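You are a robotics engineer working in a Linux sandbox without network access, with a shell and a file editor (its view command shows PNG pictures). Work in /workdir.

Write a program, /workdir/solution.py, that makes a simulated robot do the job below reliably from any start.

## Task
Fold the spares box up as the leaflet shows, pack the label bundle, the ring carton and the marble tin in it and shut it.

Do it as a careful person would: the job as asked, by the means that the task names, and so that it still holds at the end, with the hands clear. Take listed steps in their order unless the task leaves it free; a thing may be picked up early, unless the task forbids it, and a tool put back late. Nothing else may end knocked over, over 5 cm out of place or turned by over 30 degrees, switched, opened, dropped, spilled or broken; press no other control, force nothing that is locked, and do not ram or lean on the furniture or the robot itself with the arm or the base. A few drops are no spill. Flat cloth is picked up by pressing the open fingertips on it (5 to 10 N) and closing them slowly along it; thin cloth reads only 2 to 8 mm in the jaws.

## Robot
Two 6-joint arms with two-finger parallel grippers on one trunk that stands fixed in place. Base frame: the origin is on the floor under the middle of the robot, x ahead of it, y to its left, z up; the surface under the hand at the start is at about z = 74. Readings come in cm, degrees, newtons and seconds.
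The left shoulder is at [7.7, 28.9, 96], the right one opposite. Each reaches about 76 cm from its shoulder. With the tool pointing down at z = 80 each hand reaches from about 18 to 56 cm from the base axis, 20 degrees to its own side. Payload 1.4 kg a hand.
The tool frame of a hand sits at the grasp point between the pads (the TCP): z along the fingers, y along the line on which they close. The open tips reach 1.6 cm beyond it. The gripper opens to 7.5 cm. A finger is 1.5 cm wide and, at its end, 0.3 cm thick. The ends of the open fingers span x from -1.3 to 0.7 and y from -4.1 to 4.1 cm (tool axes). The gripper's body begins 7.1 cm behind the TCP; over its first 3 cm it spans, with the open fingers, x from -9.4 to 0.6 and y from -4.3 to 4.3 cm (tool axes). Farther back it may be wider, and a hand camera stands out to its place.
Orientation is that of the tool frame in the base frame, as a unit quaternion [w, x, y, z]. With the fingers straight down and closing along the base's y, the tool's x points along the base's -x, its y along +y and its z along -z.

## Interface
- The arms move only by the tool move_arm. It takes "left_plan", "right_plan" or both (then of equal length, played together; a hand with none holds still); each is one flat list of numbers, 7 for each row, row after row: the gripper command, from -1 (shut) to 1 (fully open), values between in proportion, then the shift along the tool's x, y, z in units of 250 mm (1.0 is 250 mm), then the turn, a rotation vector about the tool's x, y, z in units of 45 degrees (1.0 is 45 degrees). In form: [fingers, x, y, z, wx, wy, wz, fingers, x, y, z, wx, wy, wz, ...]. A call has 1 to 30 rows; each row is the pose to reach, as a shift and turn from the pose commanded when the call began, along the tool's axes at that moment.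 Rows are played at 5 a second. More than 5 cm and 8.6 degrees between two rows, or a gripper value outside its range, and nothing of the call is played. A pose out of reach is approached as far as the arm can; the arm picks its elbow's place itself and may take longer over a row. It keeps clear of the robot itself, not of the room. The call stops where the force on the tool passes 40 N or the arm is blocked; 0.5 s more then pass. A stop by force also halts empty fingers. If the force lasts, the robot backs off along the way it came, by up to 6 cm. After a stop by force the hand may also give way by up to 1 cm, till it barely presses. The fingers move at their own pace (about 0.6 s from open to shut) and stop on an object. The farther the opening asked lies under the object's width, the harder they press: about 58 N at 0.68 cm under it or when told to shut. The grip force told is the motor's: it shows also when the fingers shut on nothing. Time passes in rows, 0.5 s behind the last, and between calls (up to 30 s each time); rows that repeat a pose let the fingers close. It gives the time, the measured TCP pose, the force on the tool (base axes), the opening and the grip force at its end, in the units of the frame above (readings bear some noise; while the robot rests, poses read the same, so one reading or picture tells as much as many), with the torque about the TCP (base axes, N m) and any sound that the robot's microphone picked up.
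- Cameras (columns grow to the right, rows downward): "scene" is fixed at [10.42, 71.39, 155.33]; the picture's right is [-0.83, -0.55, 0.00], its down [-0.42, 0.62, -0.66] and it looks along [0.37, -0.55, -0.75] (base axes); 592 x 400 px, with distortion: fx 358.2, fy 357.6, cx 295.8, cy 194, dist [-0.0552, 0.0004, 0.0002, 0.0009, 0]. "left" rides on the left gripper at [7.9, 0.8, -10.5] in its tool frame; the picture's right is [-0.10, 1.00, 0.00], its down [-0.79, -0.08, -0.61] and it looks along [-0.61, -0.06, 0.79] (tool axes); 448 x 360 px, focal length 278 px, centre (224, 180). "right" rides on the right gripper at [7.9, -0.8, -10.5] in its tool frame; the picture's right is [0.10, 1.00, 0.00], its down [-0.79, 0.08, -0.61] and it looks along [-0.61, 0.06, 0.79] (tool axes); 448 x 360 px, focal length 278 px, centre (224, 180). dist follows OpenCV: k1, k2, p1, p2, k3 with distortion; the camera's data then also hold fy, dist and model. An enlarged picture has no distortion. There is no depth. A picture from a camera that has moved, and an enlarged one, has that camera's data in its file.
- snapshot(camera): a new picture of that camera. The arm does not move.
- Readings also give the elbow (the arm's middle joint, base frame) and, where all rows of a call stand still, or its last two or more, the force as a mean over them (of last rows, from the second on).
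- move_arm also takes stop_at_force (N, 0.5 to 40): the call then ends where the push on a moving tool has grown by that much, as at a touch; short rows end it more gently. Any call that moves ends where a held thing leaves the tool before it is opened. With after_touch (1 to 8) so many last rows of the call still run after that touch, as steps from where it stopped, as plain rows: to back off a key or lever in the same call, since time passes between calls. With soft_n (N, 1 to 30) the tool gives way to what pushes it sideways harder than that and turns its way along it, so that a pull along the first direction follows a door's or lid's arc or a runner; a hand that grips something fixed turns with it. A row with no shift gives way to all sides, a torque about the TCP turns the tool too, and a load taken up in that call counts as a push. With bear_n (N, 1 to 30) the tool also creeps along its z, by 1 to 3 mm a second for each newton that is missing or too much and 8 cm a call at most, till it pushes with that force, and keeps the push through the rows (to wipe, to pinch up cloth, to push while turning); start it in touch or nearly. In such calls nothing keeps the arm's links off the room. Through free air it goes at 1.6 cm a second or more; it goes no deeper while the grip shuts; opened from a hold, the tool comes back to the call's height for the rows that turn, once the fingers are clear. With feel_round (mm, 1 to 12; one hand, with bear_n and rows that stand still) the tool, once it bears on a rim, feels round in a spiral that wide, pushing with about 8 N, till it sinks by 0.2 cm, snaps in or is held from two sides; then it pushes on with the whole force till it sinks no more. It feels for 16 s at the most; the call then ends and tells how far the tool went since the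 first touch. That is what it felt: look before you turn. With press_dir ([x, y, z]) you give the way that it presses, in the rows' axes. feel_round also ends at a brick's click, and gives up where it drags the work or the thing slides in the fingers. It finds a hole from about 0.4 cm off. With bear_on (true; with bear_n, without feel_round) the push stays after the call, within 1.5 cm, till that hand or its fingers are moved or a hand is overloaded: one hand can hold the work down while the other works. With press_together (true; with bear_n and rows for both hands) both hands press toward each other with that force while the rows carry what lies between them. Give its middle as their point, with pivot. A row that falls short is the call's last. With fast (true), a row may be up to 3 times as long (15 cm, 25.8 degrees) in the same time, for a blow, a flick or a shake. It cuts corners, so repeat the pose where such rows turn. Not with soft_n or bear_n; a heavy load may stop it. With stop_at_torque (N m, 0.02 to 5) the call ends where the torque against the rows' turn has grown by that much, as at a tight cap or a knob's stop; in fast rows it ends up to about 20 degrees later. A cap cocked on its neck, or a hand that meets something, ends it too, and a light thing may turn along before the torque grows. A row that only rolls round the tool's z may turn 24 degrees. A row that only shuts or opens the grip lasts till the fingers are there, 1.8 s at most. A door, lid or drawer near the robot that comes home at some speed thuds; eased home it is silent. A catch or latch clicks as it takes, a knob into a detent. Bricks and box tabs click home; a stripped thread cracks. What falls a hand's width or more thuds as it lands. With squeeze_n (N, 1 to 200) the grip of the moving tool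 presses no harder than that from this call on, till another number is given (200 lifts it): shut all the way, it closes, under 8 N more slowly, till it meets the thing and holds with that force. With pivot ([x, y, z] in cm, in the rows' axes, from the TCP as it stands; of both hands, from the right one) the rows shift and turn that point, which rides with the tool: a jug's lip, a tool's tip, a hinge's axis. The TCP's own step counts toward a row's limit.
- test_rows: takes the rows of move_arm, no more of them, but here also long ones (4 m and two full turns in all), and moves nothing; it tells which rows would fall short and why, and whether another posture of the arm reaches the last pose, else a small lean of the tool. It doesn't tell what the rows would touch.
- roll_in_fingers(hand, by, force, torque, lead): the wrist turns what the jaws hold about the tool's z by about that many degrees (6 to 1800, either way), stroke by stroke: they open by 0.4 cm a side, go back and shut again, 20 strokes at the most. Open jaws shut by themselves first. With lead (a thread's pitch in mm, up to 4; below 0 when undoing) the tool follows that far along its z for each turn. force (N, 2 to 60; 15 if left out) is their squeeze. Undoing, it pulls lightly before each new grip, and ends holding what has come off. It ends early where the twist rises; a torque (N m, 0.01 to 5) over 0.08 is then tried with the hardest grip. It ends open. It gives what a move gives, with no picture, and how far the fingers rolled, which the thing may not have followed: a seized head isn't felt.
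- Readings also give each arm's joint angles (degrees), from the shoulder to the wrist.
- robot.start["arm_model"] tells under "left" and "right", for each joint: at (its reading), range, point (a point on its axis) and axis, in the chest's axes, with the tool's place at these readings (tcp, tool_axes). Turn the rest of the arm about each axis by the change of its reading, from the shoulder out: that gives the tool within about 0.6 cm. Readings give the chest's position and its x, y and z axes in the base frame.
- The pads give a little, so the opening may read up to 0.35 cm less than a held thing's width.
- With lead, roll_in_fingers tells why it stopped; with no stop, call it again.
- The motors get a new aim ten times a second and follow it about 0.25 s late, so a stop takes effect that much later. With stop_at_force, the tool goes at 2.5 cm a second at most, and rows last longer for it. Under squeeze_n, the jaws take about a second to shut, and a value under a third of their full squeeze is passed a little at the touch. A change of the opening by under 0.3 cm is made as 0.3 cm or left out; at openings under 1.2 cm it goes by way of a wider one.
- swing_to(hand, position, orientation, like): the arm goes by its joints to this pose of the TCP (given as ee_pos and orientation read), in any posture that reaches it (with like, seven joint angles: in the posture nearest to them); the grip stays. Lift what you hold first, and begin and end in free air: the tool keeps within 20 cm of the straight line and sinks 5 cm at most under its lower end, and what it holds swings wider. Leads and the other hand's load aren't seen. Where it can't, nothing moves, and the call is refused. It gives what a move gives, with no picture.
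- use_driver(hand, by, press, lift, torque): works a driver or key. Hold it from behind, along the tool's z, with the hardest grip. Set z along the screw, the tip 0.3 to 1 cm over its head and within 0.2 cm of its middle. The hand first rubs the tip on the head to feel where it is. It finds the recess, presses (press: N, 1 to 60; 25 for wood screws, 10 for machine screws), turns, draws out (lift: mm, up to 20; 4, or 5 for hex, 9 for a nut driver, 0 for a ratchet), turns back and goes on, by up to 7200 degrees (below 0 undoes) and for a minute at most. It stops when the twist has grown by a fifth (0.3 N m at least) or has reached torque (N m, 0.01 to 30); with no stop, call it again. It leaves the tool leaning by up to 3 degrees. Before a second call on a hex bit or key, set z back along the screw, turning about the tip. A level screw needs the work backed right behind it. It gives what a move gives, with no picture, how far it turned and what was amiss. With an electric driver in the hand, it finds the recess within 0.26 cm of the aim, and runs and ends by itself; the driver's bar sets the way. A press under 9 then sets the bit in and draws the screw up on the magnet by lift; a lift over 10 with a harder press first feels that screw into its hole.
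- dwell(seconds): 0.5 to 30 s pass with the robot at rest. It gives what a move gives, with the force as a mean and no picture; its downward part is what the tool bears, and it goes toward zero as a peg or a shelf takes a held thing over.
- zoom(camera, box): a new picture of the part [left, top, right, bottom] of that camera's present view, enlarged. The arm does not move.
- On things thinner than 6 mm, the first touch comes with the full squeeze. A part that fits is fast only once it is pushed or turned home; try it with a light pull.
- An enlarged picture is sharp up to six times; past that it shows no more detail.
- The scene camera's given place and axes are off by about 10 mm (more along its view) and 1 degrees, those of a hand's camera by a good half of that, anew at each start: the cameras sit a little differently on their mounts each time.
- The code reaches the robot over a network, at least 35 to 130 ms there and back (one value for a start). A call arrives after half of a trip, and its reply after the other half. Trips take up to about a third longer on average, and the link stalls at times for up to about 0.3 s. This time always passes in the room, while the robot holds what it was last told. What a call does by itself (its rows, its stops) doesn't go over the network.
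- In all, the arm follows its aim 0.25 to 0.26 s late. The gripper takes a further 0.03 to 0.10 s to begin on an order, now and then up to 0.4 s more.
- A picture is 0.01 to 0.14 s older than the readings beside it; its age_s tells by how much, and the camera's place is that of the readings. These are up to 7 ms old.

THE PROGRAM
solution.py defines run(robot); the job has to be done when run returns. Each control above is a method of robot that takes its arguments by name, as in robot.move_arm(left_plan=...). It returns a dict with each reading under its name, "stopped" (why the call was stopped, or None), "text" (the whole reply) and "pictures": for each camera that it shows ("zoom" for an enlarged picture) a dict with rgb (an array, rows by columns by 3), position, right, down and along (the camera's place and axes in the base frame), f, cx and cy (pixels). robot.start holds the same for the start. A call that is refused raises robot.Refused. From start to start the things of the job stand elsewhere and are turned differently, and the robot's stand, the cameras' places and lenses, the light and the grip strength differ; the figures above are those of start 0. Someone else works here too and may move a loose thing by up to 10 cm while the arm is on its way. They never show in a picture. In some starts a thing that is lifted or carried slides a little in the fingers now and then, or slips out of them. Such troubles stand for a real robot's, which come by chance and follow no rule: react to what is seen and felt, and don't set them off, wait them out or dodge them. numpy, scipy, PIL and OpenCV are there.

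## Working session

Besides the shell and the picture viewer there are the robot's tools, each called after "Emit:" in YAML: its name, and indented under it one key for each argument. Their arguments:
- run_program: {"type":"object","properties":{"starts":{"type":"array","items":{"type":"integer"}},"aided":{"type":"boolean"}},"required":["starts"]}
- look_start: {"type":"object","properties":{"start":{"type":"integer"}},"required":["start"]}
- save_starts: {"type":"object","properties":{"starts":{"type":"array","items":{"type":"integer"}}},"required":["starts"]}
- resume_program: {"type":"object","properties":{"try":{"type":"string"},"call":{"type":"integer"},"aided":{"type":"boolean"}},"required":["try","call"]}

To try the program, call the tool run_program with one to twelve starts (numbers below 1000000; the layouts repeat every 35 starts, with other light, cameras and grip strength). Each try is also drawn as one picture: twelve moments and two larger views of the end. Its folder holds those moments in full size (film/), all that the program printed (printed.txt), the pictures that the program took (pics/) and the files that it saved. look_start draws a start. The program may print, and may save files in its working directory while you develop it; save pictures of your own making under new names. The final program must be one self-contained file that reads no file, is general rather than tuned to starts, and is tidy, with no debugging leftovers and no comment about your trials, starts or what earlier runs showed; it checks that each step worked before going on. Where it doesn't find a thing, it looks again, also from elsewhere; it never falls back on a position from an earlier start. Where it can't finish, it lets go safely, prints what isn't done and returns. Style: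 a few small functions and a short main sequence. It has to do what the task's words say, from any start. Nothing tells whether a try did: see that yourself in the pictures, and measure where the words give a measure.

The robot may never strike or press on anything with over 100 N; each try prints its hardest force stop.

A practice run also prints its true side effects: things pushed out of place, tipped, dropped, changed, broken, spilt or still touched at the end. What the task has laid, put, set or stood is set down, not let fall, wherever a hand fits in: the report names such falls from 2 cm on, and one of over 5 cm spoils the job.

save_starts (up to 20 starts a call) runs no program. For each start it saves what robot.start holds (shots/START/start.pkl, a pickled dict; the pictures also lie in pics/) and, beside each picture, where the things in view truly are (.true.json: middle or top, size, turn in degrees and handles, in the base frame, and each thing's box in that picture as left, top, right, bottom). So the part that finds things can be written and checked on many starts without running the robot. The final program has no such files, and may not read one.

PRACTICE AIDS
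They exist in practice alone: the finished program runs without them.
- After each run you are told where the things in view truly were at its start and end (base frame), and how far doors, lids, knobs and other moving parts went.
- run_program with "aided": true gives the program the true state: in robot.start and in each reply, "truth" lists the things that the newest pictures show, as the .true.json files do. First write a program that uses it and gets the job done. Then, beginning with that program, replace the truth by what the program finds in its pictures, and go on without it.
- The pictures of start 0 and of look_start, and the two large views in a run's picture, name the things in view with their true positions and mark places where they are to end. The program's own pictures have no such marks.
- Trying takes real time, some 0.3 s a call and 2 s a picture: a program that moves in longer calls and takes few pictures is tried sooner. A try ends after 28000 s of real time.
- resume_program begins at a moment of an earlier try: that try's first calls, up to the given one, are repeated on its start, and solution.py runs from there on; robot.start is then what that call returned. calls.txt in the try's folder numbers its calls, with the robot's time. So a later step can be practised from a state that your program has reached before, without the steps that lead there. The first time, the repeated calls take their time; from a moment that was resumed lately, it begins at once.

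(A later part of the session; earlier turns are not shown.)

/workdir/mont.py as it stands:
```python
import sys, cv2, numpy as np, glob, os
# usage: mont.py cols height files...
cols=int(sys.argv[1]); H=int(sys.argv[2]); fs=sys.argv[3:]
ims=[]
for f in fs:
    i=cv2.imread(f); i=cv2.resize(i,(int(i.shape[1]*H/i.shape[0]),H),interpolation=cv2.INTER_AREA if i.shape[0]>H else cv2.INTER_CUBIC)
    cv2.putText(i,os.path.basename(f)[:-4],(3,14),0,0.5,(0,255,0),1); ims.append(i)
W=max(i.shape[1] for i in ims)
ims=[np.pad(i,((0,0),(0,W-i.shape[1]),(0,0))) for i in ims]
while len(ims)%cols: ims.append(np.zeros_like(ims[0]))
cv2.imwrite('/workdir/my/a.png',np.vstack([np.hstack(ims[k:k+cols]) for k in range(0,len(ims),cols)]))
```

Emit:
run_program:
  starts: [50,51,54,55,56,57,58,59,60,61]

```text
start 50: the program ran to its end; ended at 1377 s after 528 calls; force stops 0; side effects: none; picture: runs/146_start50/film.png
truly, at the start (base frame, cm): spares box middle [40.2, 4.7, 74.1], turned 16.0 degrees; label bundle middle [63.3, -19.5, 74.9], turned -1.0 degrees; spares box inside top [40.2, 4.9, 74.3], turned 16.0 degrees; ring carton middle [43.7, -21.8, 75.0], turned 45.0 degrees; marble tin middle [28.4, -21.4, 75.0], turned -86.0 degrees; spares box left side middle [27.9, 1.2, 74.1], turned to 0.0 degrees (shut 90.0, open 0.0); spares box left back ear middle [25.0, 11.3, 74.1], turned to 0.0 degrees (shut 90.0, open 0.0); spares box back wall middle [37.3, 14.9, 74.1], turned to -0.0 degrees (shut 90.0, open 0.0); spares box left front ear middle [30.8, -8.9, 74.1], turned to -0.0 degrees (shut 90.0, open 0.0); spares box left lid wing middle [23.2, 21.7, 74.1], turned to 0.0 degrees (shut 90.0, open 0.0); spares box front wall middle [43.1, -5.4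, 74.1], turned to -0.0 degrees (shut 90.0, open 0.0); spares box lid middle [34.5, 24.6, 74.1], turned to -0.0 degrees (shut 90.0, open 0.0); spares box wall top middle [43.9, -8.3, 74.1], turned to -0.0 degrees (shut 90.0, open 0.0); spares box inner wall middle [44.7, -11.1, 74.1], turned to -0.0 degrees (shut 90.0, open 0.0); spares box right side middle [52.5, 8.3, 74.1], turned to 0.0 degrees (shut 90.0, open 0.0); spares box right back ear middle [49.6, 18.4, 74.1], turned to 0.0 degrees (shut 90.0, open 0.0)
truly, at the end (base frame, cm): spares box middle [34.8, -7.3, 74.1], turned -11.0 degrees; ring carton middle [39.1, -9.8, 75.3], turned -9.0 degrees; big gear middle [34.4, -41.5, 77.0], turned -90.0 degrees; spindle gear middle [43.9, -33.5, 77.5], turned -90.0 degrees; spares box wall top middle [33.4, -14.8, 79.5], turned to 89.0 degrees (shut 90.0, open 0.0); idler gear middle [45.4, -42.5, 75.4], turned -90.0 degrees; spares box front wall middle [33.3, -15.1, 76.8], turned to 89.5 degrees (shut 90.0, open 0.0); spares box inner wall middle [33.5, -14.4, 76.9], turned to 90.3 degrees (shut 90.0, open 0.0); filling nozzle middle [38.4, 58.0, 76.5], turned -90.0 degrees; spindle gear middle [52.4, -33.5, 77.5], turned -90.0 degrees; filling nozzle middle [45.9, 58.0, 76.5], turned -90.0 degrees; spares box right side middle [44.8, -9.2, 76.8], turned to 89.2 degrees (shut 90.0, open 0.0); spares box left side middle [24.8, -5.5, 76.8], turned to 89.2 degrees (shut 90.0, open 0.0); spares box lid flap middle [37.3, 6.2, 94.0], turned to 37.2 degrees (shut 90.0, open 0.0); filling nozzle middle [53.4, 58.0, 76.5], turned -90.0 degrees; crank middle [59.4, -43.4, 77.8], turned -90.0 degrees
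truly, parts that move: spares box left side turns from 90 (shut) to 0 (open) degrees: 0 at the start, 0 to 146.9 on the way, 89.2 at the end; spares box left back ear turns from 90 (shut) to 0 (open) degrees: 0 at the start, -27.9 to 165.7 on the way, 91.9 at the end; spares box back wall turns from 90 (shut) to 0 (open) degrees: -0 at the start, -0.3 to 90.5 on the way, 38.3 at the end; spares box left front ear turns from 90 (shut) to 0 (open) degrees: -0 at the start, -27.9 to 148.7 on the way, 89.6 at the end; spares box left lid wing turns from 90 (shut) to 0 (open) degrees: 0 at the start, 0 to 169.9 on the way, 98.5 at the end; spares box front wall turns from 90 (shut) to 0 (open) degrees: -0 at the start, -0 to 91.2 on the way, 89.5 at the end; spares box lid turns from 90 (shut) to 0 (open) degrees: -0 at the start, -0.6 to 88.6 on the way, 41.4 at the end; spares box wall top turns from 90 (shut) to 0 (open) degrees: -0 at the start, -0.1 to 101.3 on the way, 89 at the end
A step was broken off: the box isn't made out in the pictures
A step was broken off: the box isn't made out in the pictures
A step was broken off: the box was lost from sight
A step was broken off: the box isn't made out in the pictures
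A step was broken off: the box isn't made out in the pictures
A step was broken off: the box was lost from sight
Not done: shut the box.

start 51: the program ran to its end; ended at 1154 s after 479 calls; force stops 0; side effects: none; picture: runs/146_start51/film.png
truly, at the start (base frame, cm): spares box middle [43.2, 19.0, 74.1], turned 27.0 degrees; label bundle middle [63.5, -14.3, 74.9], turned 160.0 degrees; spares box inside top [43.1, 19.2, 74.3], turned 27.0 degrees; ring carton middle [45.8, -8.6, 75.0], turned 175.0 degrees; marble tin middle [30.1, -13.1, 75.0], turned -66.0 degrees; spares box left side middle [31.7, 13.3, 74.1], turned to 0.0 degrees (shut 90.0, open 0.0); gear guard middle [35.4, -56.0, 75.2], turned -90.0 degrees; spares box left back ear middle [27.0, 22.7, 74.1], turned to 0.0 degrees (shut 90.0, open 0.0); spares box left front ear middle [36.5, 3.9, 74.1], turned to -0.0 degrees (shut 90.0, open 0.0); spares box back wall middle [38.4, 28.5, 74.1], turned to -0.0 degrees (shut 90.0, open 0.0); big gear middle [34.4, -31.5, 77.0], turned -90.0 degrees; spares box front wall middle [47.9, 9.6, 74.1], turned to -0.0 degrees (shut 90.0, open 0.0); spares box wall top middle [49.3, 6.9, 74.1], turned to -0.0 degrees (shut 90.0, open 0.0); idler gear middle [45.4, -32.5, 75.4], turned -90.0 degrees; spares box left lid wing middle [23.3, 32.5, 74.1], turned to 0.0 degrees (shut 90.0, open 0.0); spares box inner wall middle [50.6, 4.3, 74.1], turned to -0.0 degrees (shut 90.0, open 0.0)
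truly, at the end (base frame, cm): big gear middle [34.4, -31.5, 77.0], turned -90.0 degrees; idler gear middle [45.4, -32.5, 75.4], turned -90.0 degrees; spindle gear middle [43.9, -23.5, 77.5], turned -90.0 degrees; spindle gear middle [52.4, -23.5, 77.5], turned -90.0 degrees; gear guard middle [35.4, -56.0, 75.2], turned -90.0 degrees; spares box back wall middle [38.5, 12.0, 76.8], turned to 87.8 degrees (shut 90.0, open 0.0); crank middle [59.4, -33.4, 77.8], turned -90.0 degrees; crank rest middle [59.4, -33.5, 75.4], turned -90.0 degrees; spares box wall top middle [38.0, -3.6, 79.5], turned to 89.4 degrees (shut 90.0, open 0.0); filling nozzle middle [38.4, 68.0, 76.5], turned -90.0 degrees; spares box inner wall middle [38.0, -3.2, 76.9], turned to 90.0 degrees (shut 90.0, open 0.0); filling nozzle middle [45.9, 68.0, 76.5], turned -90.0 degrees; spares box lid middle [38.3, 4.7, 79.1], turned to 94.8 degrees (shut 90.0, open 0.0); spares box left side middle [28.1, 4.4, 76.8], turned to 89.7 degrees (shut 90.0, open 0.0); filling nozzle middle [53.4, 68.0, 76.5], turned -90.0 degrees; check valve middle [39.4, 76.5, 75.6], turned -90.0 degrees
truly, parts that move: spares box left side turns from 90 (shut) to 0 (open) degrees: 0 at the start, 0 to 146.3 on the way, 89.7 at the end; spares box left back ear turns from 90 (shut) to 0 (open) degrees: 0 at the start, -27.5 to 167.1 on the way, 89.5 at the end; spares box left front ear turns from 90 (shut) to 0 (open) degrees: -0 at the start, -27.5 to 150.1 on the way, 89.6 at the end; spares box back wall turns from 90 (shut) to 0 (open) degrees: -0 at the start, -1.8 to 90.5 on the way, 87.8 at the end; spares box front wall turns from 90 (shut) to 0 (open) degrees: -0 at the start, -0.1 to 91.3 on the way,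 89.5 at the end; spares box wall top turns from 90 (shut) to 0 (open) degrees: -0 at the start, -0 to 104.6 on the way, 89.4 at the end; spares box left lid wing turns from 90 (shut) to 0 (open) degrees: 0 at the start, 0 to 168.7 on the way, 95.5 at the end; spares box inner wall turns from 90 (shut) to 0 (open) degrees: -0 at the start, -1.3 to 111.1 on the way, 90 at the end

start 54: the program ran to its end; ended at 1271 s after 492 calls; force stops 0; side effects: none; picture: runs/146_start54/film.png
truly, at the start (base frame, cm): spares box middle [44.7, 16.2, 74.1], turned -4.0 degrees; label bundle middle [55.2, -19.2, 74.9], turned -164.0 degrees; spares box inside top [44.7, 16.3, 74.3], turned -4.0 degrees; ring carton middle [63.3, -8.6, 75.0], turned -128.0 degrees; marble tin middle [43.2, -15.2, 75.0], turned -51.0 degrees; spindle gear middle [43.9, -28.5, 77.5], turned -90.0 degrees; spares box left front ear middle [31.3, 6.5, 74.1], turned to -0.0 degrees (shut 90.0, open 0.0); spares box left side middle [31.9, 17.0, 74.1], turned to 0.0 degrees (shut 90.0, open 0.0); spindle gear middle [52.4, -28.5, 77.5], turned -90.0 degrees; spares box inner wall middle [43.7, -0.3, 74.1], turned to -0.0 degrees (shut 90.0, open 0.0); big gear middle [34.4, -36.5, 77.0], turned -90.0 degrees; spares box wall top middle [43.9, 2.6, 74.1], turned to -0.0 degrees (shut 90.0, open 0.0); idler gear middle [45.4, -37.5, 75.4], turned -90.0 degrees; spares box front wall middle [44.1, 5.6, 74.1], turned to -0.0 degrees (shut 90.0, open 0.0); spares box left back ear middle [32.6, 27.5, 74.1], turned to 0.0 degrees (shut 90.0, open 0.0); spares box back wall middle [45.4, 26.7, 74.1], turned to -0.0 degrees (shut 90.0, open 0.0)
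truly, at the end (base frame, cm): big gear middle [34.4, -36.5, 77.0], turned -90.0 degrees; spindle gear middle [43.9, -28.5, 77.5], turned -90.0 degrees; idler gear middle [45.4, -37.5, 75.4], turned -90.0 degrees; spindle gear middle [52.4, -28.5, 77.5], turned -90.0 degrees; filling nozzle middle [38.4, 63.0, 76.5], turned -90.0 degrees; spares box back wall middle [38.2, 11.6, 76.8], turned to 87.8 degrees (shut 90.0, open 0.0); filling nozzle middle [45.9, 63.0, 76.5], turned -90.0 degrees; crank middle [59.4, -38.4, 77.8], turned -90.0 degrees; gear guard middle [35.4, -61.0, 75.2], turned -90.0 degrees; spares box wall top middle [37.7, -4.0, 79.5], turned to 88.8 degrees (shut 90.0, open 0.0); crank rest middle [59.4, -38.5, 75.4], turned -90.0 degrees; spares box inner wall middle [37.7, -3.6, 76.9], turned to 90.5 degrees (shut 90.0, open 0.0); filling nozzle middle [53.4, 63.0, 76.5], turned -90.0 degrees; spares box lid middle [38.0, 4.3, 79.1], turned to 94.7 degrees (shut 90.0, open 0.0); spares box left lid wing middle [28.4, 4.4, 77.1], turned to 94.1 degrees (shut 90.0, open 0.0); spares box left side middle [27.8, 3.9, 76.8], turned to 89.7 degrees (shut 90.0, open 0.0)
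truly, parts that move: spares box left front ear turns from 90 (shut) to 0 (open) degrees: -0 at the start, -27.9 to 143 on the way, 89.6 at the end; spares box left side turns from 90 (shut) to 0 (open) degrees: 0 at the start, 0 to 146.8 on the way, 89.7 at the end; spares box inner wall turns from 90 (shut) to 0 (open) degrees: -0 at the start, -1.8 to 109.6 on the way, 90.5 at the end; spares box wall top turns from 90 (shut) to 0 (open) degrees: -0 at the start, -0.1 to 102.8 on the way, 88.8 at the end; spares box front wall turns from 90 (shut) to 0 (open) degrees: -0 at the start, -0 to 90.4 on the way, 89.5 at the end; spares box left back ear turns from 90 (shut) to 0 (open) degrees: 0 at the start, -27.9 to 167.6 on the way, 89.7 at the end; spares box back wall turns from 90 (shut) to 0 (open) degrees: -0 at the start, -0 to 90.5 on the way, 87.8 at the end; spares box lid turns from 90 (shut) to 0 (open) degrees: 0 at the start, -0.2 to 94.8 on the way, 94.7 at the end

start 55: the program ran to its end; ended at 1213 s after 487 calls; force stops 0; side effects: none; picture: runs/146_start55/film.png
truly, at the start (base frame, cm): spares box middle [45.8, 6.3, 74.1], turned 5.0 degrees; label bundle middle [52.3, -20.7, 74.9], turned -108.0 degrees; spares box inside top [45.8, 6.5, 74.3], turned 5.0 degrees; ring carton middle [38.0, -18.0, 75.0], turned -29.0 degrees; marble tin middle [24.3, -0.8, 75.0], turned -141.0 degrees; spares box left front ear middle [33.9, -5.1, 74.1], turned to -0.0 degrees (shut 90.0, open 0.0); spares box left side middle [33.1, 5.3, 74.1], turned to 0.0 degrees (shut 90.0, open 0.0); spares box left back ear middle [32.2, 15.8, 74.1], turned to 0.0 degrees (shut 90.0, open 0.0); spares box inner wall middle [47.2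, -10.1, 74.1], turned to -0.0 degrees (shut 90.0, open 0.0); spares box wall top middle [46.9, -7.2, 74.1], turned to -0.0 degrees (shut 90.0, open 0.0); spares box front wall middle [46.7, -4.2, 74.1], turned to -0.0 degrees (shut 90.0, open 0.0); spindle gear middle [38.9, -33.5, 77.5], turned -90.0 degrees; spindle gear middle [47.4, -33.5, 77.5], turned -90.0 degrees; spares box left lid wing middle [32.5, 26.3, 74.1], turned to 0.0 degrees (shut 90.0, open 0.0); spares box back wall middle [45.0, 16.9, 74.1], turned to -0.0 degrees (shut 90.0, open 0.0); big gear middle [29.4, -41.5, 77.0], turned -90.0 degrees
truly, at the end (base frame, cm): spindle gear middle [38.9, -33.5, 77.5], turned -90.0 degrees; big gear middle [29.4, -41.5, 77.0], turned -90.0 degrees; idler gear middle [40.4, -42.5, 75.4], turned -90.0 degrees; spindle gear middle [47.4, -33.5, 77.5], turned -90.0 degrees; crank middle [54.4, -43.4, 77.8], turned -90.0 degrees; crank rest middle [54.4, -43.5, 75.4], turned -90.0 degrees; filling nozzle middle [48.4, 58.0, 76.5], turned -90.0 degrees; spares box back wall middle [38.4, 12.6, 76.8], turned to 87.8 degrees (shut 90.0, open 0.0); spares box wall top middle [38.5, -3.0, 79.5], turned to 89.1 degrees (shut 90.0, open 0.0); spares box inner wall middle [38.5, -2.7, 76.9], turned to 90.2 degrees (shut 90.0, open 0.0); star knob middle [57.4, 58.0, 76.3], turned -90.0 degrees; gear guard middle [30.4, -66.0, 75.2], turned -90.0 degrees; spares box lid middle [38.4, 5.3, 79.1], turned to 94.7 degrees (shut 90.0, open 0.0); spares box left lid wing middle [29.0, 5.0, 77.1], turned to 97.7 degrees (shut 90.0, open 0.0); spares box left side middle [28.2, 4.5, 76.8], turned to 89.7 degrees (shut 90.0, open 0.0); spares box right side middle [48.6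, 4.6, 76.8], turned to 89.7 degrees (shut 90.0, open 0.0)
truly, parts that move: spares box left front ear turns from 90 (shut) to 0 (open) degrees: -0 at the start, -39.6 to 149.5 on the way, 89.6 at the end; spares box left side turns from 90 (shut) to 0 (open) degrees: 0 at the start, 0 to 149.8 on the way, 89.7 at the end; spares box left back ear turns from 90 (shut) to 0 (open) degrees: 0 at the start, -39.5 to 166.8 on the way, 89.5 at the end; spares box inner wall turns from 90 (shut) to 0 (open) degrees: -0 at the start, -0.9 to 109.5 on the way, 90.2 at the end; spares box wall top turns from 90 (shut) to 0 (open) degrees: -0 at the start, -0.3 to 102.8 on the way, 89.1 at the end; spares box front wall turns from 90 (shut) to 0 (open) degrees: -0 at the start, -0 to 91.7 on the way, 89.5 at the end; spares box left lid wing turns from 90 (shut) to 0 (open) degrees: 0 at the start, 0 to 172 on the way, 97.7 at the end; spares box back wall turns from 90 (shut) to 0 (open) degrees: -0 at the start, -1.4 to 90.6 on the way, 87.8 at the end
A step was broken off: the ring carton isn't in the fingers

start 56: the program ran to its end; ended at 1268 s after 531 calls; force stops 0; side effects: none; picture: runs/146_start56/film.png
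truly, at the start (base frame, cm): spares box middle [30.1, 18.7, 74.1], turned 26.0 degrees; label bundle middle [28.5, -17.1, 74.9], turned -177.0 degrees; spares box inside top [30.0, 18.8, 74.3], turned 26.0 degrees; ring carton middle [43.2, -12.3, 75.0], turned -87.0 degrees; marble tin middle [26.7, -9.8, 75.0], turned 178.0 degrees; spindle gear middle [33.9, -23.5, 77.5], turned -90.0 degrees; spindle gear middle [42.4, -23.5, 77.5], turned -90.0 degrees; spares box front wall middle [34.8, 9.2, 74.1], turned to -0.0 degrees (shut 90.0, open 0.0); idler gear middle [35.4, -32.5, 75.4], turned -90.0 degrees; spares box wall top middle [36.1, 6.5, 74.1], turned to -0.0 degrees (shut 90.0, open 0.0); big gear middle [24.4, -31.5, 77.0], turned -90.0 degrees; spares box inner wall middle [37.4, 3.9, 74.1], turned to -0.0 degrees (shut 90.0, open 0.0); spares box left front ear middle [23.2, 3.6, 74.1], turned to -0.0 degrees (shut 90.0, open 0.0); spares box left side middle [18.6, 13.0, 74.1], turned to 0.0 degrees (shut 90.0, open 0.0); crank middle [49.4, -33.4, 77.8], turned -90.0 degrees; spares box right front ear middle [46.2, 14.9, 74.1], turned to -0.0 degrees (shut 90.0, open 0.0)
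truly, at the end (base frame, cm): idler gear middle [35.4, -32.5, 75.4], turned -90.0 degrees; big gear middle [24.4, -31.5, 77.0], turned -90.0 degrees; spindle gear middle [33.9, -23.5, 77.5], turned -90.0 degrees; spindle gear middle [42.4, -23.5, 77.5], turned -90.0 degrees; crank middle [49.4, -33.4, 77.8], turned -90.0 degrees; crank rest middle [49.4, -33.5, 75.4], turned -90.0 degrees; gear guard middle [25.4, -56.0, 75.2], turned -90.0 degrees; spares box back wall middle [37.7, 11.2, 76.8], turned to 89.8 degrees (shut 90.0, open 0.0); spares box wall top middle [38.0, -4.3, 79.5], turned to 88.6 degrees (shut 90.0, open 0.0); filling nozzle middle [28.4, 68.0, 76.5], turned -90.0 degrees; filling nozzle middle [35.9, 68.0, 76.5], turned -90.0 degrees; spares box inner wall middle [38.0, -4.0, 76.9], turned to 90.6 degrees (shut 90.0, open 0.0); filling nozzle middle [43.4, 68.0, 76.5], turned -90.0 degrees; spares box lid middle [37.9, 3.8, 79.1], turned to 92.8 degrees (shut 90.0, open 0.0); star knob middle [52.4, 68.0, 76.3], turned -90.0 degrees; leaflet middle [64.7, 20.1, 87.3], turned -95.0 degrees
truly, parts that move: spares box front wall turns from 90 (shut) to 0 (open) degrees: -0 at the start, -0.1 to 91.6 on the way, 89.5 at the end; spares box wall top turns from 90 (shut) to 0 (open) degrees: -0 at the start, -0.1 to 100.9 on the way, 88.6 at the end; spares box inner wall turns from 90 (shut) to 0 (open) degrees: -0 at the start, -2 to 111 on the way, 90.6 at the end; spares box left front ear turns from 90 (shut) to 0 (open) degrees: -0 at the start, -27.9 to 148 on the way, 89.6 at the end; spares box left side turns from 90 (shut) to 0 (open) degrees: 0 at the start, 0 to 146.7 on the way, 89.5 at the end; spares box right front ear turns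 from 90 (shut) to 0 (open) degrees: -0 at the start, -27.9 to 158.3 on the way, 89.6 at the end; spares box back wall turns from 90 (shut) to 0 (open) degrees: -0 at the start, -1.3 to 90.5 on the way, 89.8 at the end; spares box right back ear turns from 90 (shut) to 0 (open) degrees: 0 at the start, -27.9 to 168.4 on the way, 89.6 at the end
A step was broken off: stopped in row 6 (right hand): the arm was blocked; the commanded pose is now the measured one

start 57: the program ran to its end; ended at 1121 s after 462 calls; force stops 0; side effects: none; picture: runs/146_start57/film.png
truly, at the start (base frame, cm): spares box middle [41.1, 22.0, 74.1], turned -6.0 degrees; label bundle middle [43.4, -8.7, 74.9], turned 55.0 degrees; spares box inside top [41.1, 22.2, 74.3], turned -6.0 degrees; ring carton middle [55.3, -16.6, 75.0], turned 99.0 degrees; marble tin middle [30.1, -8.2, 75.0], turned 100.0 degrees; spares box front wall middle [40.0, 11.5, 74.1], turned to -0.0 degrees (shut 90.0, open 0.0); spares box wall top middle [39.7, 8.5, 74.1], turned to -0.0 degrees (shut 90.0, open 0.0); spares box left front ear middle [27.3, 12.8, 74.1], turned to -0.0 degrees (shut 90.0, open 0.0); spares box left side middle [28.4, 23.3, 74.1], turned to 0.0 degrees (shut 90.0, open 0.0); spares box inner wall middle [39.4, 5.6, 74.1], turned to -0.0 degrees (shut 90.0, open 0.0); spindle gear middle [38.9, -23.5, 77.5], turned -90.0 degrees; spares box back wall middle [42.2, 32.5, 74.1], turned to -0.0 degrees (shut 90.0, open 0.0); spares box left back ear middle [29.4, 33.7, 74.1], turned to 0.0 degrees (shut 90.0, open 0.0); spindle gear middle [47.4, -23.5, 77.5], turned -90.0 degrees; spares box right front ear middle [52.8, 10.3, 74.1], turned to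 -0.0 degrees (shut 90.0, open 0.0); spares box right side middle [53.9, 20.7, 74.1], turned to 0.0 degrees (shut 90.0, open 0.0)
truly, at the end (base frame, cm): big gear middle [29.4, -31.5, 77.0], turned -90.0 degrees; idler gear middle [40.4, -32.5, 75.4], turned -90.0 degrees; spindle gear middle [38.9, -23.5, 77.5], turned -90.0 degrees; spindle gear middle [47.4, -23.5, 77.5], turned -90.0 degrees; crank middle [54.4, -33.4, 77.8], turned -90.0 degrees; gear guard middle [30.4, -56.0, 75.2], turned -90.0 degrees; crank rest middle [54.4, -33.5, 75.4], turned -90.0 degrees; spares box back wall middle [38.6, 12.6, 76.8], turned to 87.8 degrees (shut 90.0, open 0.0); filling nozzle middle [33.4, 68.0, 76.5], turned -90.0 degrees; spares box wall top middle [37.8, -3.0, 79.5], turned to 89.0 degrees (shut 90.0, open 0.0); filling nozzle middle [40.9, 68.0, 76.5], turned -90.0 degrees; spares box inner wall middle [37.8, -2.6, 76.9], turned to 90.3 degrees (shut 90.0, open 0.0); spares box lid middle [38.2, 5.3, 79.1], turned to 94.8 degrees (shut 90.0, open 0.0); spares box left side middle [28.0, 5.1, 76.8], turned to 89.7 degrees (shut 90.0, open 0.0); filling nozzle middle [48.4, 68.0, 76.5], turned -90.0 degrees; star knob middle [57.4, 68.0, 76.3], turned -90.0 degrees
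truly, parts that move: spares box front wall turns from 90 (shut) to 0 (open) degrees: -0 at the start, -0 to 91.1 on the way, 89.5 at the end; spares box wall top turns from 90 (shut) to 0 (open) degrees: -0 at the start, -0.1 to 103.7 on the way, 89 at the end; spares box left front ear turns from 90 (shut) to 0 (open) degrees: -0 at the start, -29.7 to 145.2 on the way, 89.6 at the end; spares box left side turns from 90 (shut) to 0 (open) degrees: 0 at the start, 0 to 147.4 on the way, 89.7 at the end; spares box inner wall turns from 90 (shut) to 0 (open) degrees: -0 at the start, -0.4 to 109.6 on the way, 90.3 at the end; spares box back wall turns from 90 (shut) to 0 (open) degrees: -0 at the start, -0.2 to 90.5 on the way, 87.8 at the end; spares box left back ear turns from 90 (shut) to 0 (open) degrees: 0 at the start, -29.6 to 166.4 on the way, 89.6 at the end; spares box right front ear turns from 90 (shut) to 0 (open) degrees: -0 at the start, -24 to 155 on the way, 89.6 at the end

start 58: the program ran to its end; ended at 1346 s after 528 calls; force stops 0; side effects: none; picture: runs/146_start58/film.png
truly, at the start (base frame, cm): spares box middle [51.3, 26.1, 74.1], turned 21.0 degrees; label bundle middle [68.6, -6.9, 74.9], turned 143.0 degrees; spares box inside top [51.3, 26.2, 74.3], turned 21.0 degrees; ring carton middle [53.0, -2.9, 75.0], turned -37.0 degrees; marble tin middle [40.8, -0.5, 75.0], turned 57.0 degrees; gear guard middle [40.4, -51.0, 75.2], turned -90.0 degrees; spares box left side middle [39.3, 21.5, 74.1], turned to 0.0 degrees (shut 90.0, open 0.0); spares box left back ear middle [35.6, 31.4, 74.1], turned to 0.0 degrees (shut 90.0, open 0.0); spares box left front ear middle [43.1, 11.7, 74.1], turned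 to -0.0 degrees (shut 90.0, open 0.0); spares box left lid wing middle [33.0, 41.5, 74.1], turned to 0.0 degrees (shut 90.0, open 0.0); spares box back wall middle [47.6, 36.0, 74.1], turned to -0.0 degrees (shut 90.0, open 0.0); big gear middle [39.4, -26.5, 77.0], turned -90.0 degrees; idler gear middle [50.4, -27.5, 75.4], turned -90.0 degrees; spares box front wall middle [55.1, 16.2, 74.1], turned to -0.0 degrees (shut 90.0, open 0.0); spares box lid middle [44.1, 45.4, 74.1], turned to 0.0 degrees (shut 90.0, open 0.0); spares box wall top middle [56.1, 13.4, 74.1], turned to -0.0 degrees (shut 90.0, open 0.0)
truly, at the end (base frame, cm): spares box middle [37.8, 14.7, 74.2], turned -2.0 degrees; label bundle middle [54.9, -10.1, 74.9], turned 142.0 degrees; spares box inside top [37.8, 14.9, 74.3], turned -2.0 degrees; ring carton middle [42.9, -13.2, 75.0], turned -37.0 degrees; marble tin middle [34.4, -16.4, 75.0], turned 56.0 degrees; spares box left lid wing middle [26.9, 36.1, 74.2], turned to 0.0 degrees (shut 90.0, open 0.0); spares box lid middle [38.6, 35.3, 74.1], turned to -0.0 degrees (shut 90.0, open 0.0); spares box lid flap middle [39.0, 44.9, 74.2], turned to 0.0 degrees (shut 90.0, open 0.0); big gear middle [39.4, -26.5, 77.0], turned -90.0 degrees; spares box left back ear middle [30.8, 22.6, 76.9], turned to 89.1 degrees (shut 90.0, open 0.0); spares box back wall middle [38.2, 25.3, 74.1], turned to -0.0 degrees (shut 90.0, open 0.0); spares box right lid wing middle [50.4, 35.2, 74.2], turned to 0.3 degrees (shut 90.0, open 0.0); gear guard middle [40.4, -51.0, 75.2], turned -90.0 degrees; spares box right back ear middle [45.4, 21.9, 76.9], turned to 92.3 degrees (shut 90.0, open 0.0); idler gear middle [50.4, -27.5, 75.4], turned -90.0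 degrees; spares box left side middle [27.6, 15.1, 76.8], turned to 88.4 degrees (shut 90.0, open 0.0)
truly, parts that move: spares box left side turns from 90 (shut) to 0 (open) degrees: 0 at the start, -4.7 to 144 on the way, 88.4 at the end; spares box left back ear turns from 90 (shut) to 0 (open) degrees: 0 at the start, -21 to 164.4 on the way, 89.1 at the end; spares box left front ear turns from 90 (shut) to 0 (open) degrees: -0 at the start, -21 to 156.2 on the way, 89.6 at the end; spares box left lid wing turns from 90 (shut) to 0 (open) degrees: 0 at the start, 0 to 0 on the way, 0 at the end; spares box back wall turns from 90 (shut) to 0 (open) degrees: -0 at the start, -0.4 to 2.1 on the way, -0 at the end; spares box front wall turns from 90 (shut) to 0 (open) degrees: -0 at the start, -0.1 to 91.6 on the way, 89.8 at the end; spares box lid turns from 90 (shut) to 0 (open) degrees: 0 at the start, -0.1 to 0.1 on the way, -0 at the end; spares box wall top turns from 90 (shut) to 0 (open) degrees: -0 at the start, -0 to 101.1 on the way, 69.5 at the end
A step was broken off: couldn't roll the inner wall in till its tabs click
A step was broken off: couldn't roll the inner wall in till its tabs click
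Not done: roll the front wall over, fold the lid up, pack the three things, shut the box.

start 59: the program ran to its end; ended at 1171 s after 481 calls; force stops 0; side effects: none; picture: runs/146_start59/film.png
truly, at the start (base frame, cm): spares box middle [38.2, 16.0, 74.1], turned -23.0 degrees; label bundle middle [46.8, -14.6, 74.9], turned 62.0 degrees; spares box inside top [38.3, 16.2, 74.3], turned -23.0 degrees; ring carton middle [36.2, -10.7, 75.0], turned 110.0 degrees; marble tin middle [21.6, -12.0, 75.0], turned 111.0 degrees; spindle gear middle [33.9, -23.5, 77.5], turned -90.0 degrees; spindle gear middle [42.4, -23.5, 77.5], turned -90.0 degrees; spares box front wall middle [34.2, 6.2, 74.1], turned to -0.0 degrees (shut 90.0, open 0.0); spares box left front ear middle [22.4, 11.2, 74.1], turned to -0.0 degrees (shut 90.0, open 0.0); spares box left side middle [26.4, 20.9, 74.1], turned to 0.0 degrees (shut 90.0, open 0.0); spares box wall top middle [33.0, 3.5, 74.1], turned to -0.0 degrees (shut 90.0, open 0.0); spares box inner wall middle [31.9, 0.8, 74.1], turned to -0.0 degrees (shut 90.0, open 0.0); idler gear middle [35.4, -32.5, 75.4], turned -90.0 degrees; spares box back wall middle [42.3, 25.8, 74.1], turned to -0.0 degrees (shut 90.0, open 0.0); spares box left back ear middle [30.4, 30.6, 74.1], turned to 0.0 degrees (shut 90.0, open 0.0); big gear middle [24.4, -31.5, 77.0], turned -90.0 degrees
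truly, at the end (base frame, cm): idler gear middle [35.4, -32.5, 75.4], turned -90.0 degrees; big gear middle [24.4, -31.5, 77.0], turned -90.0 degrees; spindle gear middle [33.9, -23.5, 77.5], turned -90.0 degrees; spindle gear middle [42.4, -23.5, 77.5], turned -90.0 degrees; crank middle [49.4, -33.4, 77.8], turned -90.0 degrees; crank rest middle [49.4, -33.5, 75.4], turned -90.0 degrees; gear guard middle [25.4, -56.0, 75.2], turned -90.0 degrees; spares box back wall middle [39.1, 12.1, 76.8], turned to 87.8 degrees (shut 90.0, open 0.0); spares box wall top middle [39.0, -3.5, 79.5], turned to 88.9 degrees (shut 90.0, open 0.0); spares box front wall middle [39.0, -3.9, 76.8], turned to 89.5 degrees (shut 90.0, open 0.0); spares box inner wall middle [39.0, -3.2, 76.9], turned to 90.4 degrees (shut 90.0, open 0.0); filling nozzle middle [43.4, 68.0, 76.5], turned -90.0 degrees; spares box lid middle [39.0, 4.8, 79.1], turned to 94.8 degrees (shut 90.0, open 0.0); spares box left lid wing middle [29.5, 4.6, 77.1], turned to 94.2 degrees (shut 90.0, open 0.0); spares box left side middle [28.9, 4.1, 76.8], turned to 89.7 degrees (shut 90.0, open 0.0); star knob middle [52.4, 68.0, 76.3], turned -90.0 degrees
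truly, parts that move: spares box front wall turns from 90 (shut) to 0 (open) degrees: -0 at the start, -0.1 to 91.5 on the way, 89.5 at the end; spares box left front ear turns from 90 (shut) to 0 (open) degrees: -0 at the start, -39.7 to 150.2 on the way, 89.6 at the end; spares box left side turns from 90 (shut) to 0 (open) degrees: 0 at the start, 0 to 149.9 on the way, 89.7 at the end; spares box wall top turns from 90 (shut) to 0 (open) degrees: -0 at the start, -0.1 to 101.7 on the way, 88.9 at the end; spares box inner wall turns from 90 (shut) to 0 (open) degrees: -0 at the start, -2.2 to 109.2 on the way, 90.4 at the end; spares box back wall turns from 90 (shut) to 0 (open) degrees: -0 at the start, -3.4 to 90.5 on the way, 87.8 at the end; spares box left back ear turns from 90 (shut) to 0 (open) degrees: 0 at the start, -39.7 to 168.7 on the way, 89.6 at the end; spares box lid turns from 90 (shut) to 0 (open) degrees: 0 at the start, -0.4 to 94.8 on the way, 94.8 at the end

start 60: the program ran to its end; ended at 1191 s after 479 calls; force stops 0; side effects: none; picture: runs/146_start60/film.png
truly, at the start (base frame, cm): spares box middle [42.1, 18.3, 74.1], turned -13.0 degrees; label bundle middle [59.8, -0.6, 74.9], turned -107.0 degrees; spares box inside top [42.2, 18.5, 74.3], turned -13.0 degrees; ring carton middle [40.7, -11.4, 75.0], turned -90.0 degrees; marble tin middle [27.6, -4.4, 75.0], turned -41.0 degrees; spares box left side middle [29.7, 21.3, 74.1], turned to 0.0 degrees (shut 90.0, open 0.0); spares box left back ear middle [32.1, 31.5, 74.1], turned to 0.0 degrees (shut 90.0, open 0.0); spares box inner wall middle [38.3, 2.3, 74.1], turned to -0.0 degrees (shut 90.0, open 0.0); spares box left front ear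 middle [27.2, 11.1, 74.1], turned to -0.0 degrees (shut 90.0, open 0.0); spares box back wall middle [44.6, 28.6, 74.1], turned to -0.0 degrees (shut 90.0, open 0.0); spares box wall top middle [39.0, 5.1, 74.1], turned to -0.0 degrees (shut 90.0, open 0.0); spindle gear middle [38.9, -23.5, 77.5], turned -90.0 degrees; spares box front wall middle [39.7, 8.0, 74.1], turned to -0.0 degrees (shut 90.0, open 0.0); spares box left lid wing middle [35.6, 41.4, 74.1], turned to 0.0 degrees (shut 90.0, open 0.0); spindle gear middle [47.4, -23.5, 77.5], turned -90.0 degrees; spares box lid middle [46.9, 38.4, 74.1], turned to 0.0 degrees (shut 90.0, open 0.0)
truly, at the end (base frame, cm): big gear middle [29.4, -31.5, 77.0], turned -90.0 degrees; idler gear middle [40.4, -32.5, 75.4], turned -90.0 degrees; spindle gear middle [38.9, -23.5, 77.5], turned -90.0 degrees; spindle gear middle [47.4, -23.5, 77.5], turned -90.0 degrees; crank middle [54.4, -33.4, 77.8], turned -90.0 degrees; gear guard middle [30.4, -56.0, 75.2], turned -90.0 degrees; crank rest middle [54.4, -33.5, 75.4], turned -90.0 degrees; spares box back wall middle [38.8, 12.3, 76.8], turned to 87.8 degrees (shut 90.0, open 0.0); spares box wall top middle [38.9, -3.3, 79.5], turned to 88.7 degrees (shut 90.0, open 0.0); spares box inner wall middle [38.9, -2.9, 76.9], turned to 90.5 degrees (shut 90.0, open 0.0); spares box lid middle [38.8, 5.0, 79.1], turned to 94.7 degrees (shut 90.0, open 0.0); spares box left lid wing middle [29.4, 4.7, 77.1], turned to 97.7 degrees (shut 90.0, open 0.0); filling nozzle middle [48.4, 68.0, 76.5], turned -90.0 degrees; spares box left side middle [28.7, 4.2, 76.8], turned to 89.7 degrees (shut 90.0, open 0.0); star knob middle [57.4, 68.0, 76.3], turned -90.0 degrees
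truly, parts that move: spares box left side turns from 90 (shut) to 0 (open) degrees: 0 at the start, 0 to 147.1 on the way, 89.7 at the end; spares box left back ear turns from 90 (shut) to 0 (open) degrees: 0 at the start, -28.4 to 163.6 on the way, 89.6 at the end; spares box inner wall turns from 90 (shut) to 0 (open) degrees: -0 at the start, -1.5 to 109.7 on the way, 90.5 at the end; spares box left front ear turns from 90 (shut) to 0 (open) degrees: -0 at the start, -28.4 to 147.2 on the way, 89.6 at the end; spares box back wall turns from 90 (shut) to 0 (open) degrees: -0 at the start, -0.7 to 90.5 on the way, 87.8 at the end; spares box wall top turns from 90 (shut) to 0 (open) degrees: -0 at the start, -0 to 102.9 on the way, 88.7 at the end; spares box front wall turns from 90 (shut) to 0 (open) degrees: -0 at the start, -0 to 91.6 on the way, 89.5 at the end; spares box left lid wing turns from 90 (shut) to 0 (open) degrees: 0 at the start, 0 to 168.8 on the way, 97.7 at the end

start 61: the program ran to its end; ended at 1155 s after 458 calls; force stops 0; side effects: none; picture: runs/146_start61/film.png
truly, at the start (base frame, cm): spares box middle [44.6, 8.3, 74.1], turned 5.0 degrees; label bundle middle [52.9, -17.9, 74.9], turned -177.0 degrees; spares box inside top [44.6, 8.5, 74.3], turned 5.0 degrees; ring carton middle [30.9, -21.9, 75.0], turned -177.0 degrees; marble tin middle [40.0, -18.4, 75.0], turned -21.0 degrees; spares box left side middle [31.9, 7.3, 74.1], turned to 0.0 degrees (shut 90.0, open 0.0); spares box left front ear middle [32.7, -3.2, 74.1], turned to -0.0 degrees (shut 90.0, open 0.0); spares box left back ear middle [31.0, 17.7, 74.1], turned to 0.0 degrees (shut 90.0, open 0.0); spares box inner wall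 middle [46.0, -8.2, 74.1], turned to -0.0 degrees (shut 90.0, open 0.0); spares box wall top middle [45.7, -5.2, 74.1], turned to -0.0 degrees (shut 90.0, open 0.0); spares box front wall middle [45.5, -2.3, 74.1], turned to -0.0 degrees (shut 90.0, open 0.0); spares box back wall middle [43.8, 18.8, 74.1], turned to -0.0 degrees (shut 90.0, open 0.0); spindle gear middle [43.9, -33.5, 77.5], turned -90.0 degrees; spares box left lid wing middle [31.3, 28.2, 74.1], turned to 0.0 degrees (shut 90.0, open 0.0); big gear middle [34.4, -41.5, 77.0], turned -90.0 degrees; spares box lid middle [43.0, 28.9, 74.1], turned to 0.0 degrees (shut 90.0, open 0.0)
truly, at the end (base frame, cm): big gear middle [34.4, -41.5, 77.0], turned -90.0 degrees; spindle gear middle [43.9, -33.5, 77.5], turned -90.0 degrees; idler gear middle [45.4, -42.5, 75.4], turned -90.0 degrees; filling nozzle middle [38.4, 58.0, 76.5], turned -90.0 degrees; spindle gear middle [52.4, -33.5, 77.5], turned -90.0 degrees; filling nozzle middle [45.9, 58.0, 76.5], turned -90.0 degrees; spares box back wall middle [37.7, 12.8, 76.8], turned to 87.8 degrees (shut 90.0, open 0.0); filling nozzle middle [53.4, 58.0, 76.5], turned -90.0 degrees; spares box wall top middle [37.8, -2.8, 79.5], turned to 88.2 degrees (shut 90.0, open 0.0); crank middle [59.4, -43.4, 77.8], turned -90.0 degrees; crank rest middle [59.4, -43.5, 75.4], turned -90.0 degrees; valve rack middle [45.4, 66.5, 74.8], turned -90.0 degrees; spares box inner wall middle [37.8, -2.4, 76.9], turned to 91.1 degrees (shut 90.0, open 0.0); spares box lid middle [37.8, 5.5, 79.1], turned to 94.8 degrees (shut 90.0, open 0.0); spares box left lid wing middle [28.3, 5.3, 77.1], turned to 97.1 degrees (shut 90.0, open 0.0); gear guard middle [35.4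, -66.0, 75.2], turned -90.0 degrees
truly, parts that move: spares box left side turns from 90 (shut) to 0 (open) degrees: 0 at the start, 0 to 145.7 on the way, 89.7 at the end; spares box left front ear turns from 90 (shut) to 0 (open) degrees: -0 at the start, -25.7 to 145.6 on the way, 89.6 at the end; spares box left back ear turns from 90 (shut) to 0 (open) degrees: 0 at the start, -25.6 to 168.1 on the way, 89.6 at the end; spares box inner wall turns from 90 (shut) to 0 (open) degrees: -0 at the start, -0.3 to 109.5 on the way, 91.1 at the end; spares box wall top turns from 90 (shut) to 0 (open) degrees: -0 at the start, -0.4 to 98.4 on the way, 88.2 at the end; spares box front wall turns from 90 (shut) to 0 (open) degrees: -0 at the start, -0.1 to 91.5 on the way, 89.5 at the end; spares box back wall turns from 90 (shut) to 0 (open) degrees: -0 at the start, -0 to 90.5 on the way, 87.8 at the end; spares box left lid wing turns from 90 (shut) to 0 (open) degrees: 0 at the start, 0 to 171.4 on the way, 97.1 at the end
```

```bash
cd /workdir; tail -50 runs/146_start50/calls.txt | awk '{printf "%s:%s:%s ",$1,$2,substr($4,1,4)}'; echo; ls runs/146_start50/pics/*.png | tail -22 | xargs -n1 basename | tr '\n' ' '; ls runs/146_start50/film; ls runs/146_start58/pics/*.png | tail -40 | xargs -n1 basename | tr '\n' ' '; cat t91.py; cat rp.py
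```

```text
479:1167.0:move 480:1170.2:move 481:1171.4:move 482:1172.7:move 483:1173.7:move 484:1174.7:move 485:1176.1:move 486:1177.5:move 487:1181.0:move 488:1184.2:move 489:1184.3:snap 490:1184.4:snap 491:1216.0:move 492:1217.0:move 493:1217.2:snap 494:1217.3:snap 495:1248.9:move 496:1250.5:move 497:1256.9:move 498:1263.6:move 499:1265.2:move 500:1267.4:move 501:1272.4:move 502:1273.6:move 503:1278.3:move 504:1282.1:move 505:1283.9:move 506:1285.1:move 507:1286.3:move 508:1287.6:move 509:1288.8:move 510:1290.0:move 511:1293.2:move 512:1294.4:move 513:1295.7:move 514:1296.8:move 515:1297.8:move 516:1299.2:move 517:1300.6:move 518:1304.0:move 519:1307.3:move 520:1307.4:snap 521:1307.5:snap 522:1339.2:move 523:1340.0:move 524:1340.1:snap 525:1340.2:snap 526:1371.8:move 527:1373.5:move 528:1377.1:move 
457_right.png 460_right.png 462_right.png 473_left.png 474_right.png 476_right.png 478_right.png 481_right.png 483_right.png 494_left.png 495_right.png 497_right.png 522_left.png 523_right.png 548_left.png 549_right.png 553_left.png 554_right.png 581_left.png 582_right.png 585_left.png 586_right.png 00_0s.png
01_50s.png
02_86s.png
03_142s.png
04_197s.png
05_316s.png
06_451s.png
07_672s.png
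08_792s.png
09_983s.png
10_1149s.png
11_1377s.png
284_left.png 285_right.png 295_left.png 296_right.png 306_left.png 307_right.png 317_left.png 318_right.png 339_left.png 340_right.png 364_left.png 365_right.png 382_left.png 383_right.png 400_left.png 401_right.png 408_left.png 409_right.png 426_left.png 427_right.png 444_left.png 445_right.png 462_left.png 463_right.png 481_left.png 482_right.png 488_left.png 489_right.png 506_left.png 507_right.png 524_left.png 525_right.png 542_left.png 543_right.png 560_left.png 561_right.png 567_left.png 568_right.png 585_left.png 586_right.png import sys; sys.path.insert(0,'tmp')
import t86,core as c,types,pickle,numpy as np,json,cv2
np.set_printoptions(precision=1,suppress=True,linewidth=200)
run='141_start49'; r=t86.go((run,'core')); b=c.Bench(types.SimpleNamespace(start=t86.st0)); b.right.flaws=r[5]; b.left.flaws=r[6]
from rp import load_pic,draw
b.box=c.on_table(38.3,14.3,0); b.angles={('side',-1):80,('side',1):82,('ear',-1,-1):81,('ear',1,-1):87,('ear',-1,1):91,('ear',1,1):90}
for n in (274,):
    f=c.measure_box(b,[load_pic(run,f'{n}_left',b),load_pic(run,f'{n+1}_right',b)],dict(front=28,top=56)); print(n,round(f.merit),b.box.t,[b.angles.get(k,0) for k in ('front','top','inner')])
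    if n==274: draw(f,'my/a.png')
b.box=c.on_table(38.3,14.3,0); b.angles={('side',-1):80,('side',1):82,('ear',-1,-1):81,('ear',1,-1):87,('ear',-1,1):91,('ear',1,1):90}
P=[load_pic(run,'274_left',b),load_pic(run,'275_right',b)]; ex=dict(front=28,top=56); loose=[*b.angles,*ex]
f=c.Fit(P,b.box,{**b.angles,**ex}).improve({},loose,4); print(f.merit,f.angles,f.box.t); draw(f,'my/b.png')
cv2.imwrite('my/a.png',np.vstack([cv2.imread('my/a.png'),cv2.imread('my/b.png')]))
"""pictures of a plain run, with cameras corrected by the flaws of a dev run"""
import json,pickle,cv2,numpy as np,sys
from core import *
def load_pic(run,name,b):
    side=name.split('_')[1]; arm=getattr(b,side)
    j=json.load(open(f'runs/{run}/pics/{name}.json')); j=j.get('camera',j)
    p={k:(np.array(v) if isinstance(v,list) else v) for k,v in j.items()}
    p['rgb']=cv2.imread(f'runs/{run}/pics/{name}.png')[...,::-1].copy()
    tool=stated_camera(p)@arm.mount.inv; arm.joints=joints_for(side,tool)
    return dict(p,camera=arm.camera,clear=past_fingers(p,arm.tool.inv@arm.camera,0))
def draw(fit,name):
    out=[]
    for v in fit.views:
        im=cv2.resize(v.picture['rgb'][...,::-1],None,fx=2,fy=2)
        a,c,w=v.expected_edges(fit.box,fit.angles,folded(fit.angles),FINE)
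        for u in pixels(v.picture,v.camera.inv(fit.box(a))): cv2.circle(im,(int(2*u[0]+.5),int(2*u[1]+.5)),1,(0,255,0),-1)
        out.append(im[:540])
    cv2.imwrite(name,np.hstack(out))
```

View /workdir/runs/146_start50/film.png

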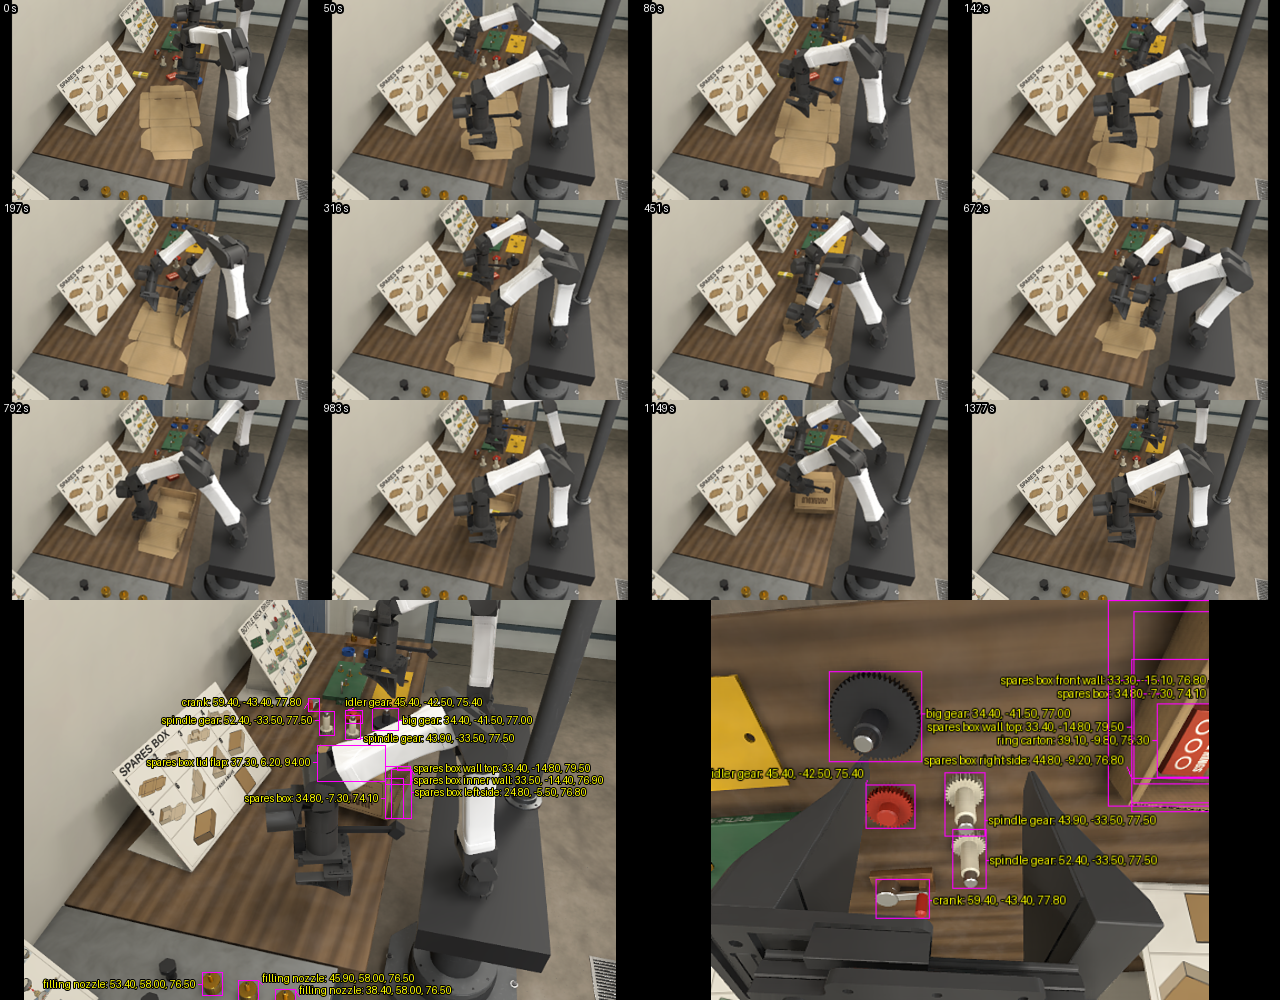

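```bash
cd /workdir; P=runs/146_start50/pics; ls $P/*.png | tail -12 | head -3; python3 mont.py 4 300 $P/494_left.png $P/495_right.png $P/522_left.png $P/523_right.png $P/548_left.png $P/549_right.png $P/581_left.png $P/582_right.png; sed -n '455,490p' runs/146_start50/calls.txt | awk '{printf "%s:%s:%s ",$1,$2,substr($4,1,4)}'
```

```text
runs/146_start50/pics/495_right.png
runs/146_start50/pics/497_right.png
runs/146_start50/pics/522_left.png
455:1087.9:move 456:1089.1:move 457:1090.3:move 458:1091.4:move 459:1092.4:move 460:1093.8:move 461:1095.2:move 462:1098.8:move 463:1102.0:move 464:1102.1:snap 465:1102.2:snap 466:1135.5:move 467:1142.1:move 468:1143.8:move 469:1146.0:move 470:1149.0:move 471:1150.2:move 472:1155.1:move 473:1159.0:move 474:1160.8:move 475:1162.0:move 476:1163.2:move 477:1164.5:move 478:1165.7:move 479:1167.0:move 480:1170.2:move 481:1171.4:move 482:1172.7:move 483:1173.7:move 484:1174.7:move 485:1176.1:move 486:1177.5:move 487:1181.0:move 488:1184.2:move 489:1184.3:snap 490:1184.4:snap 
```

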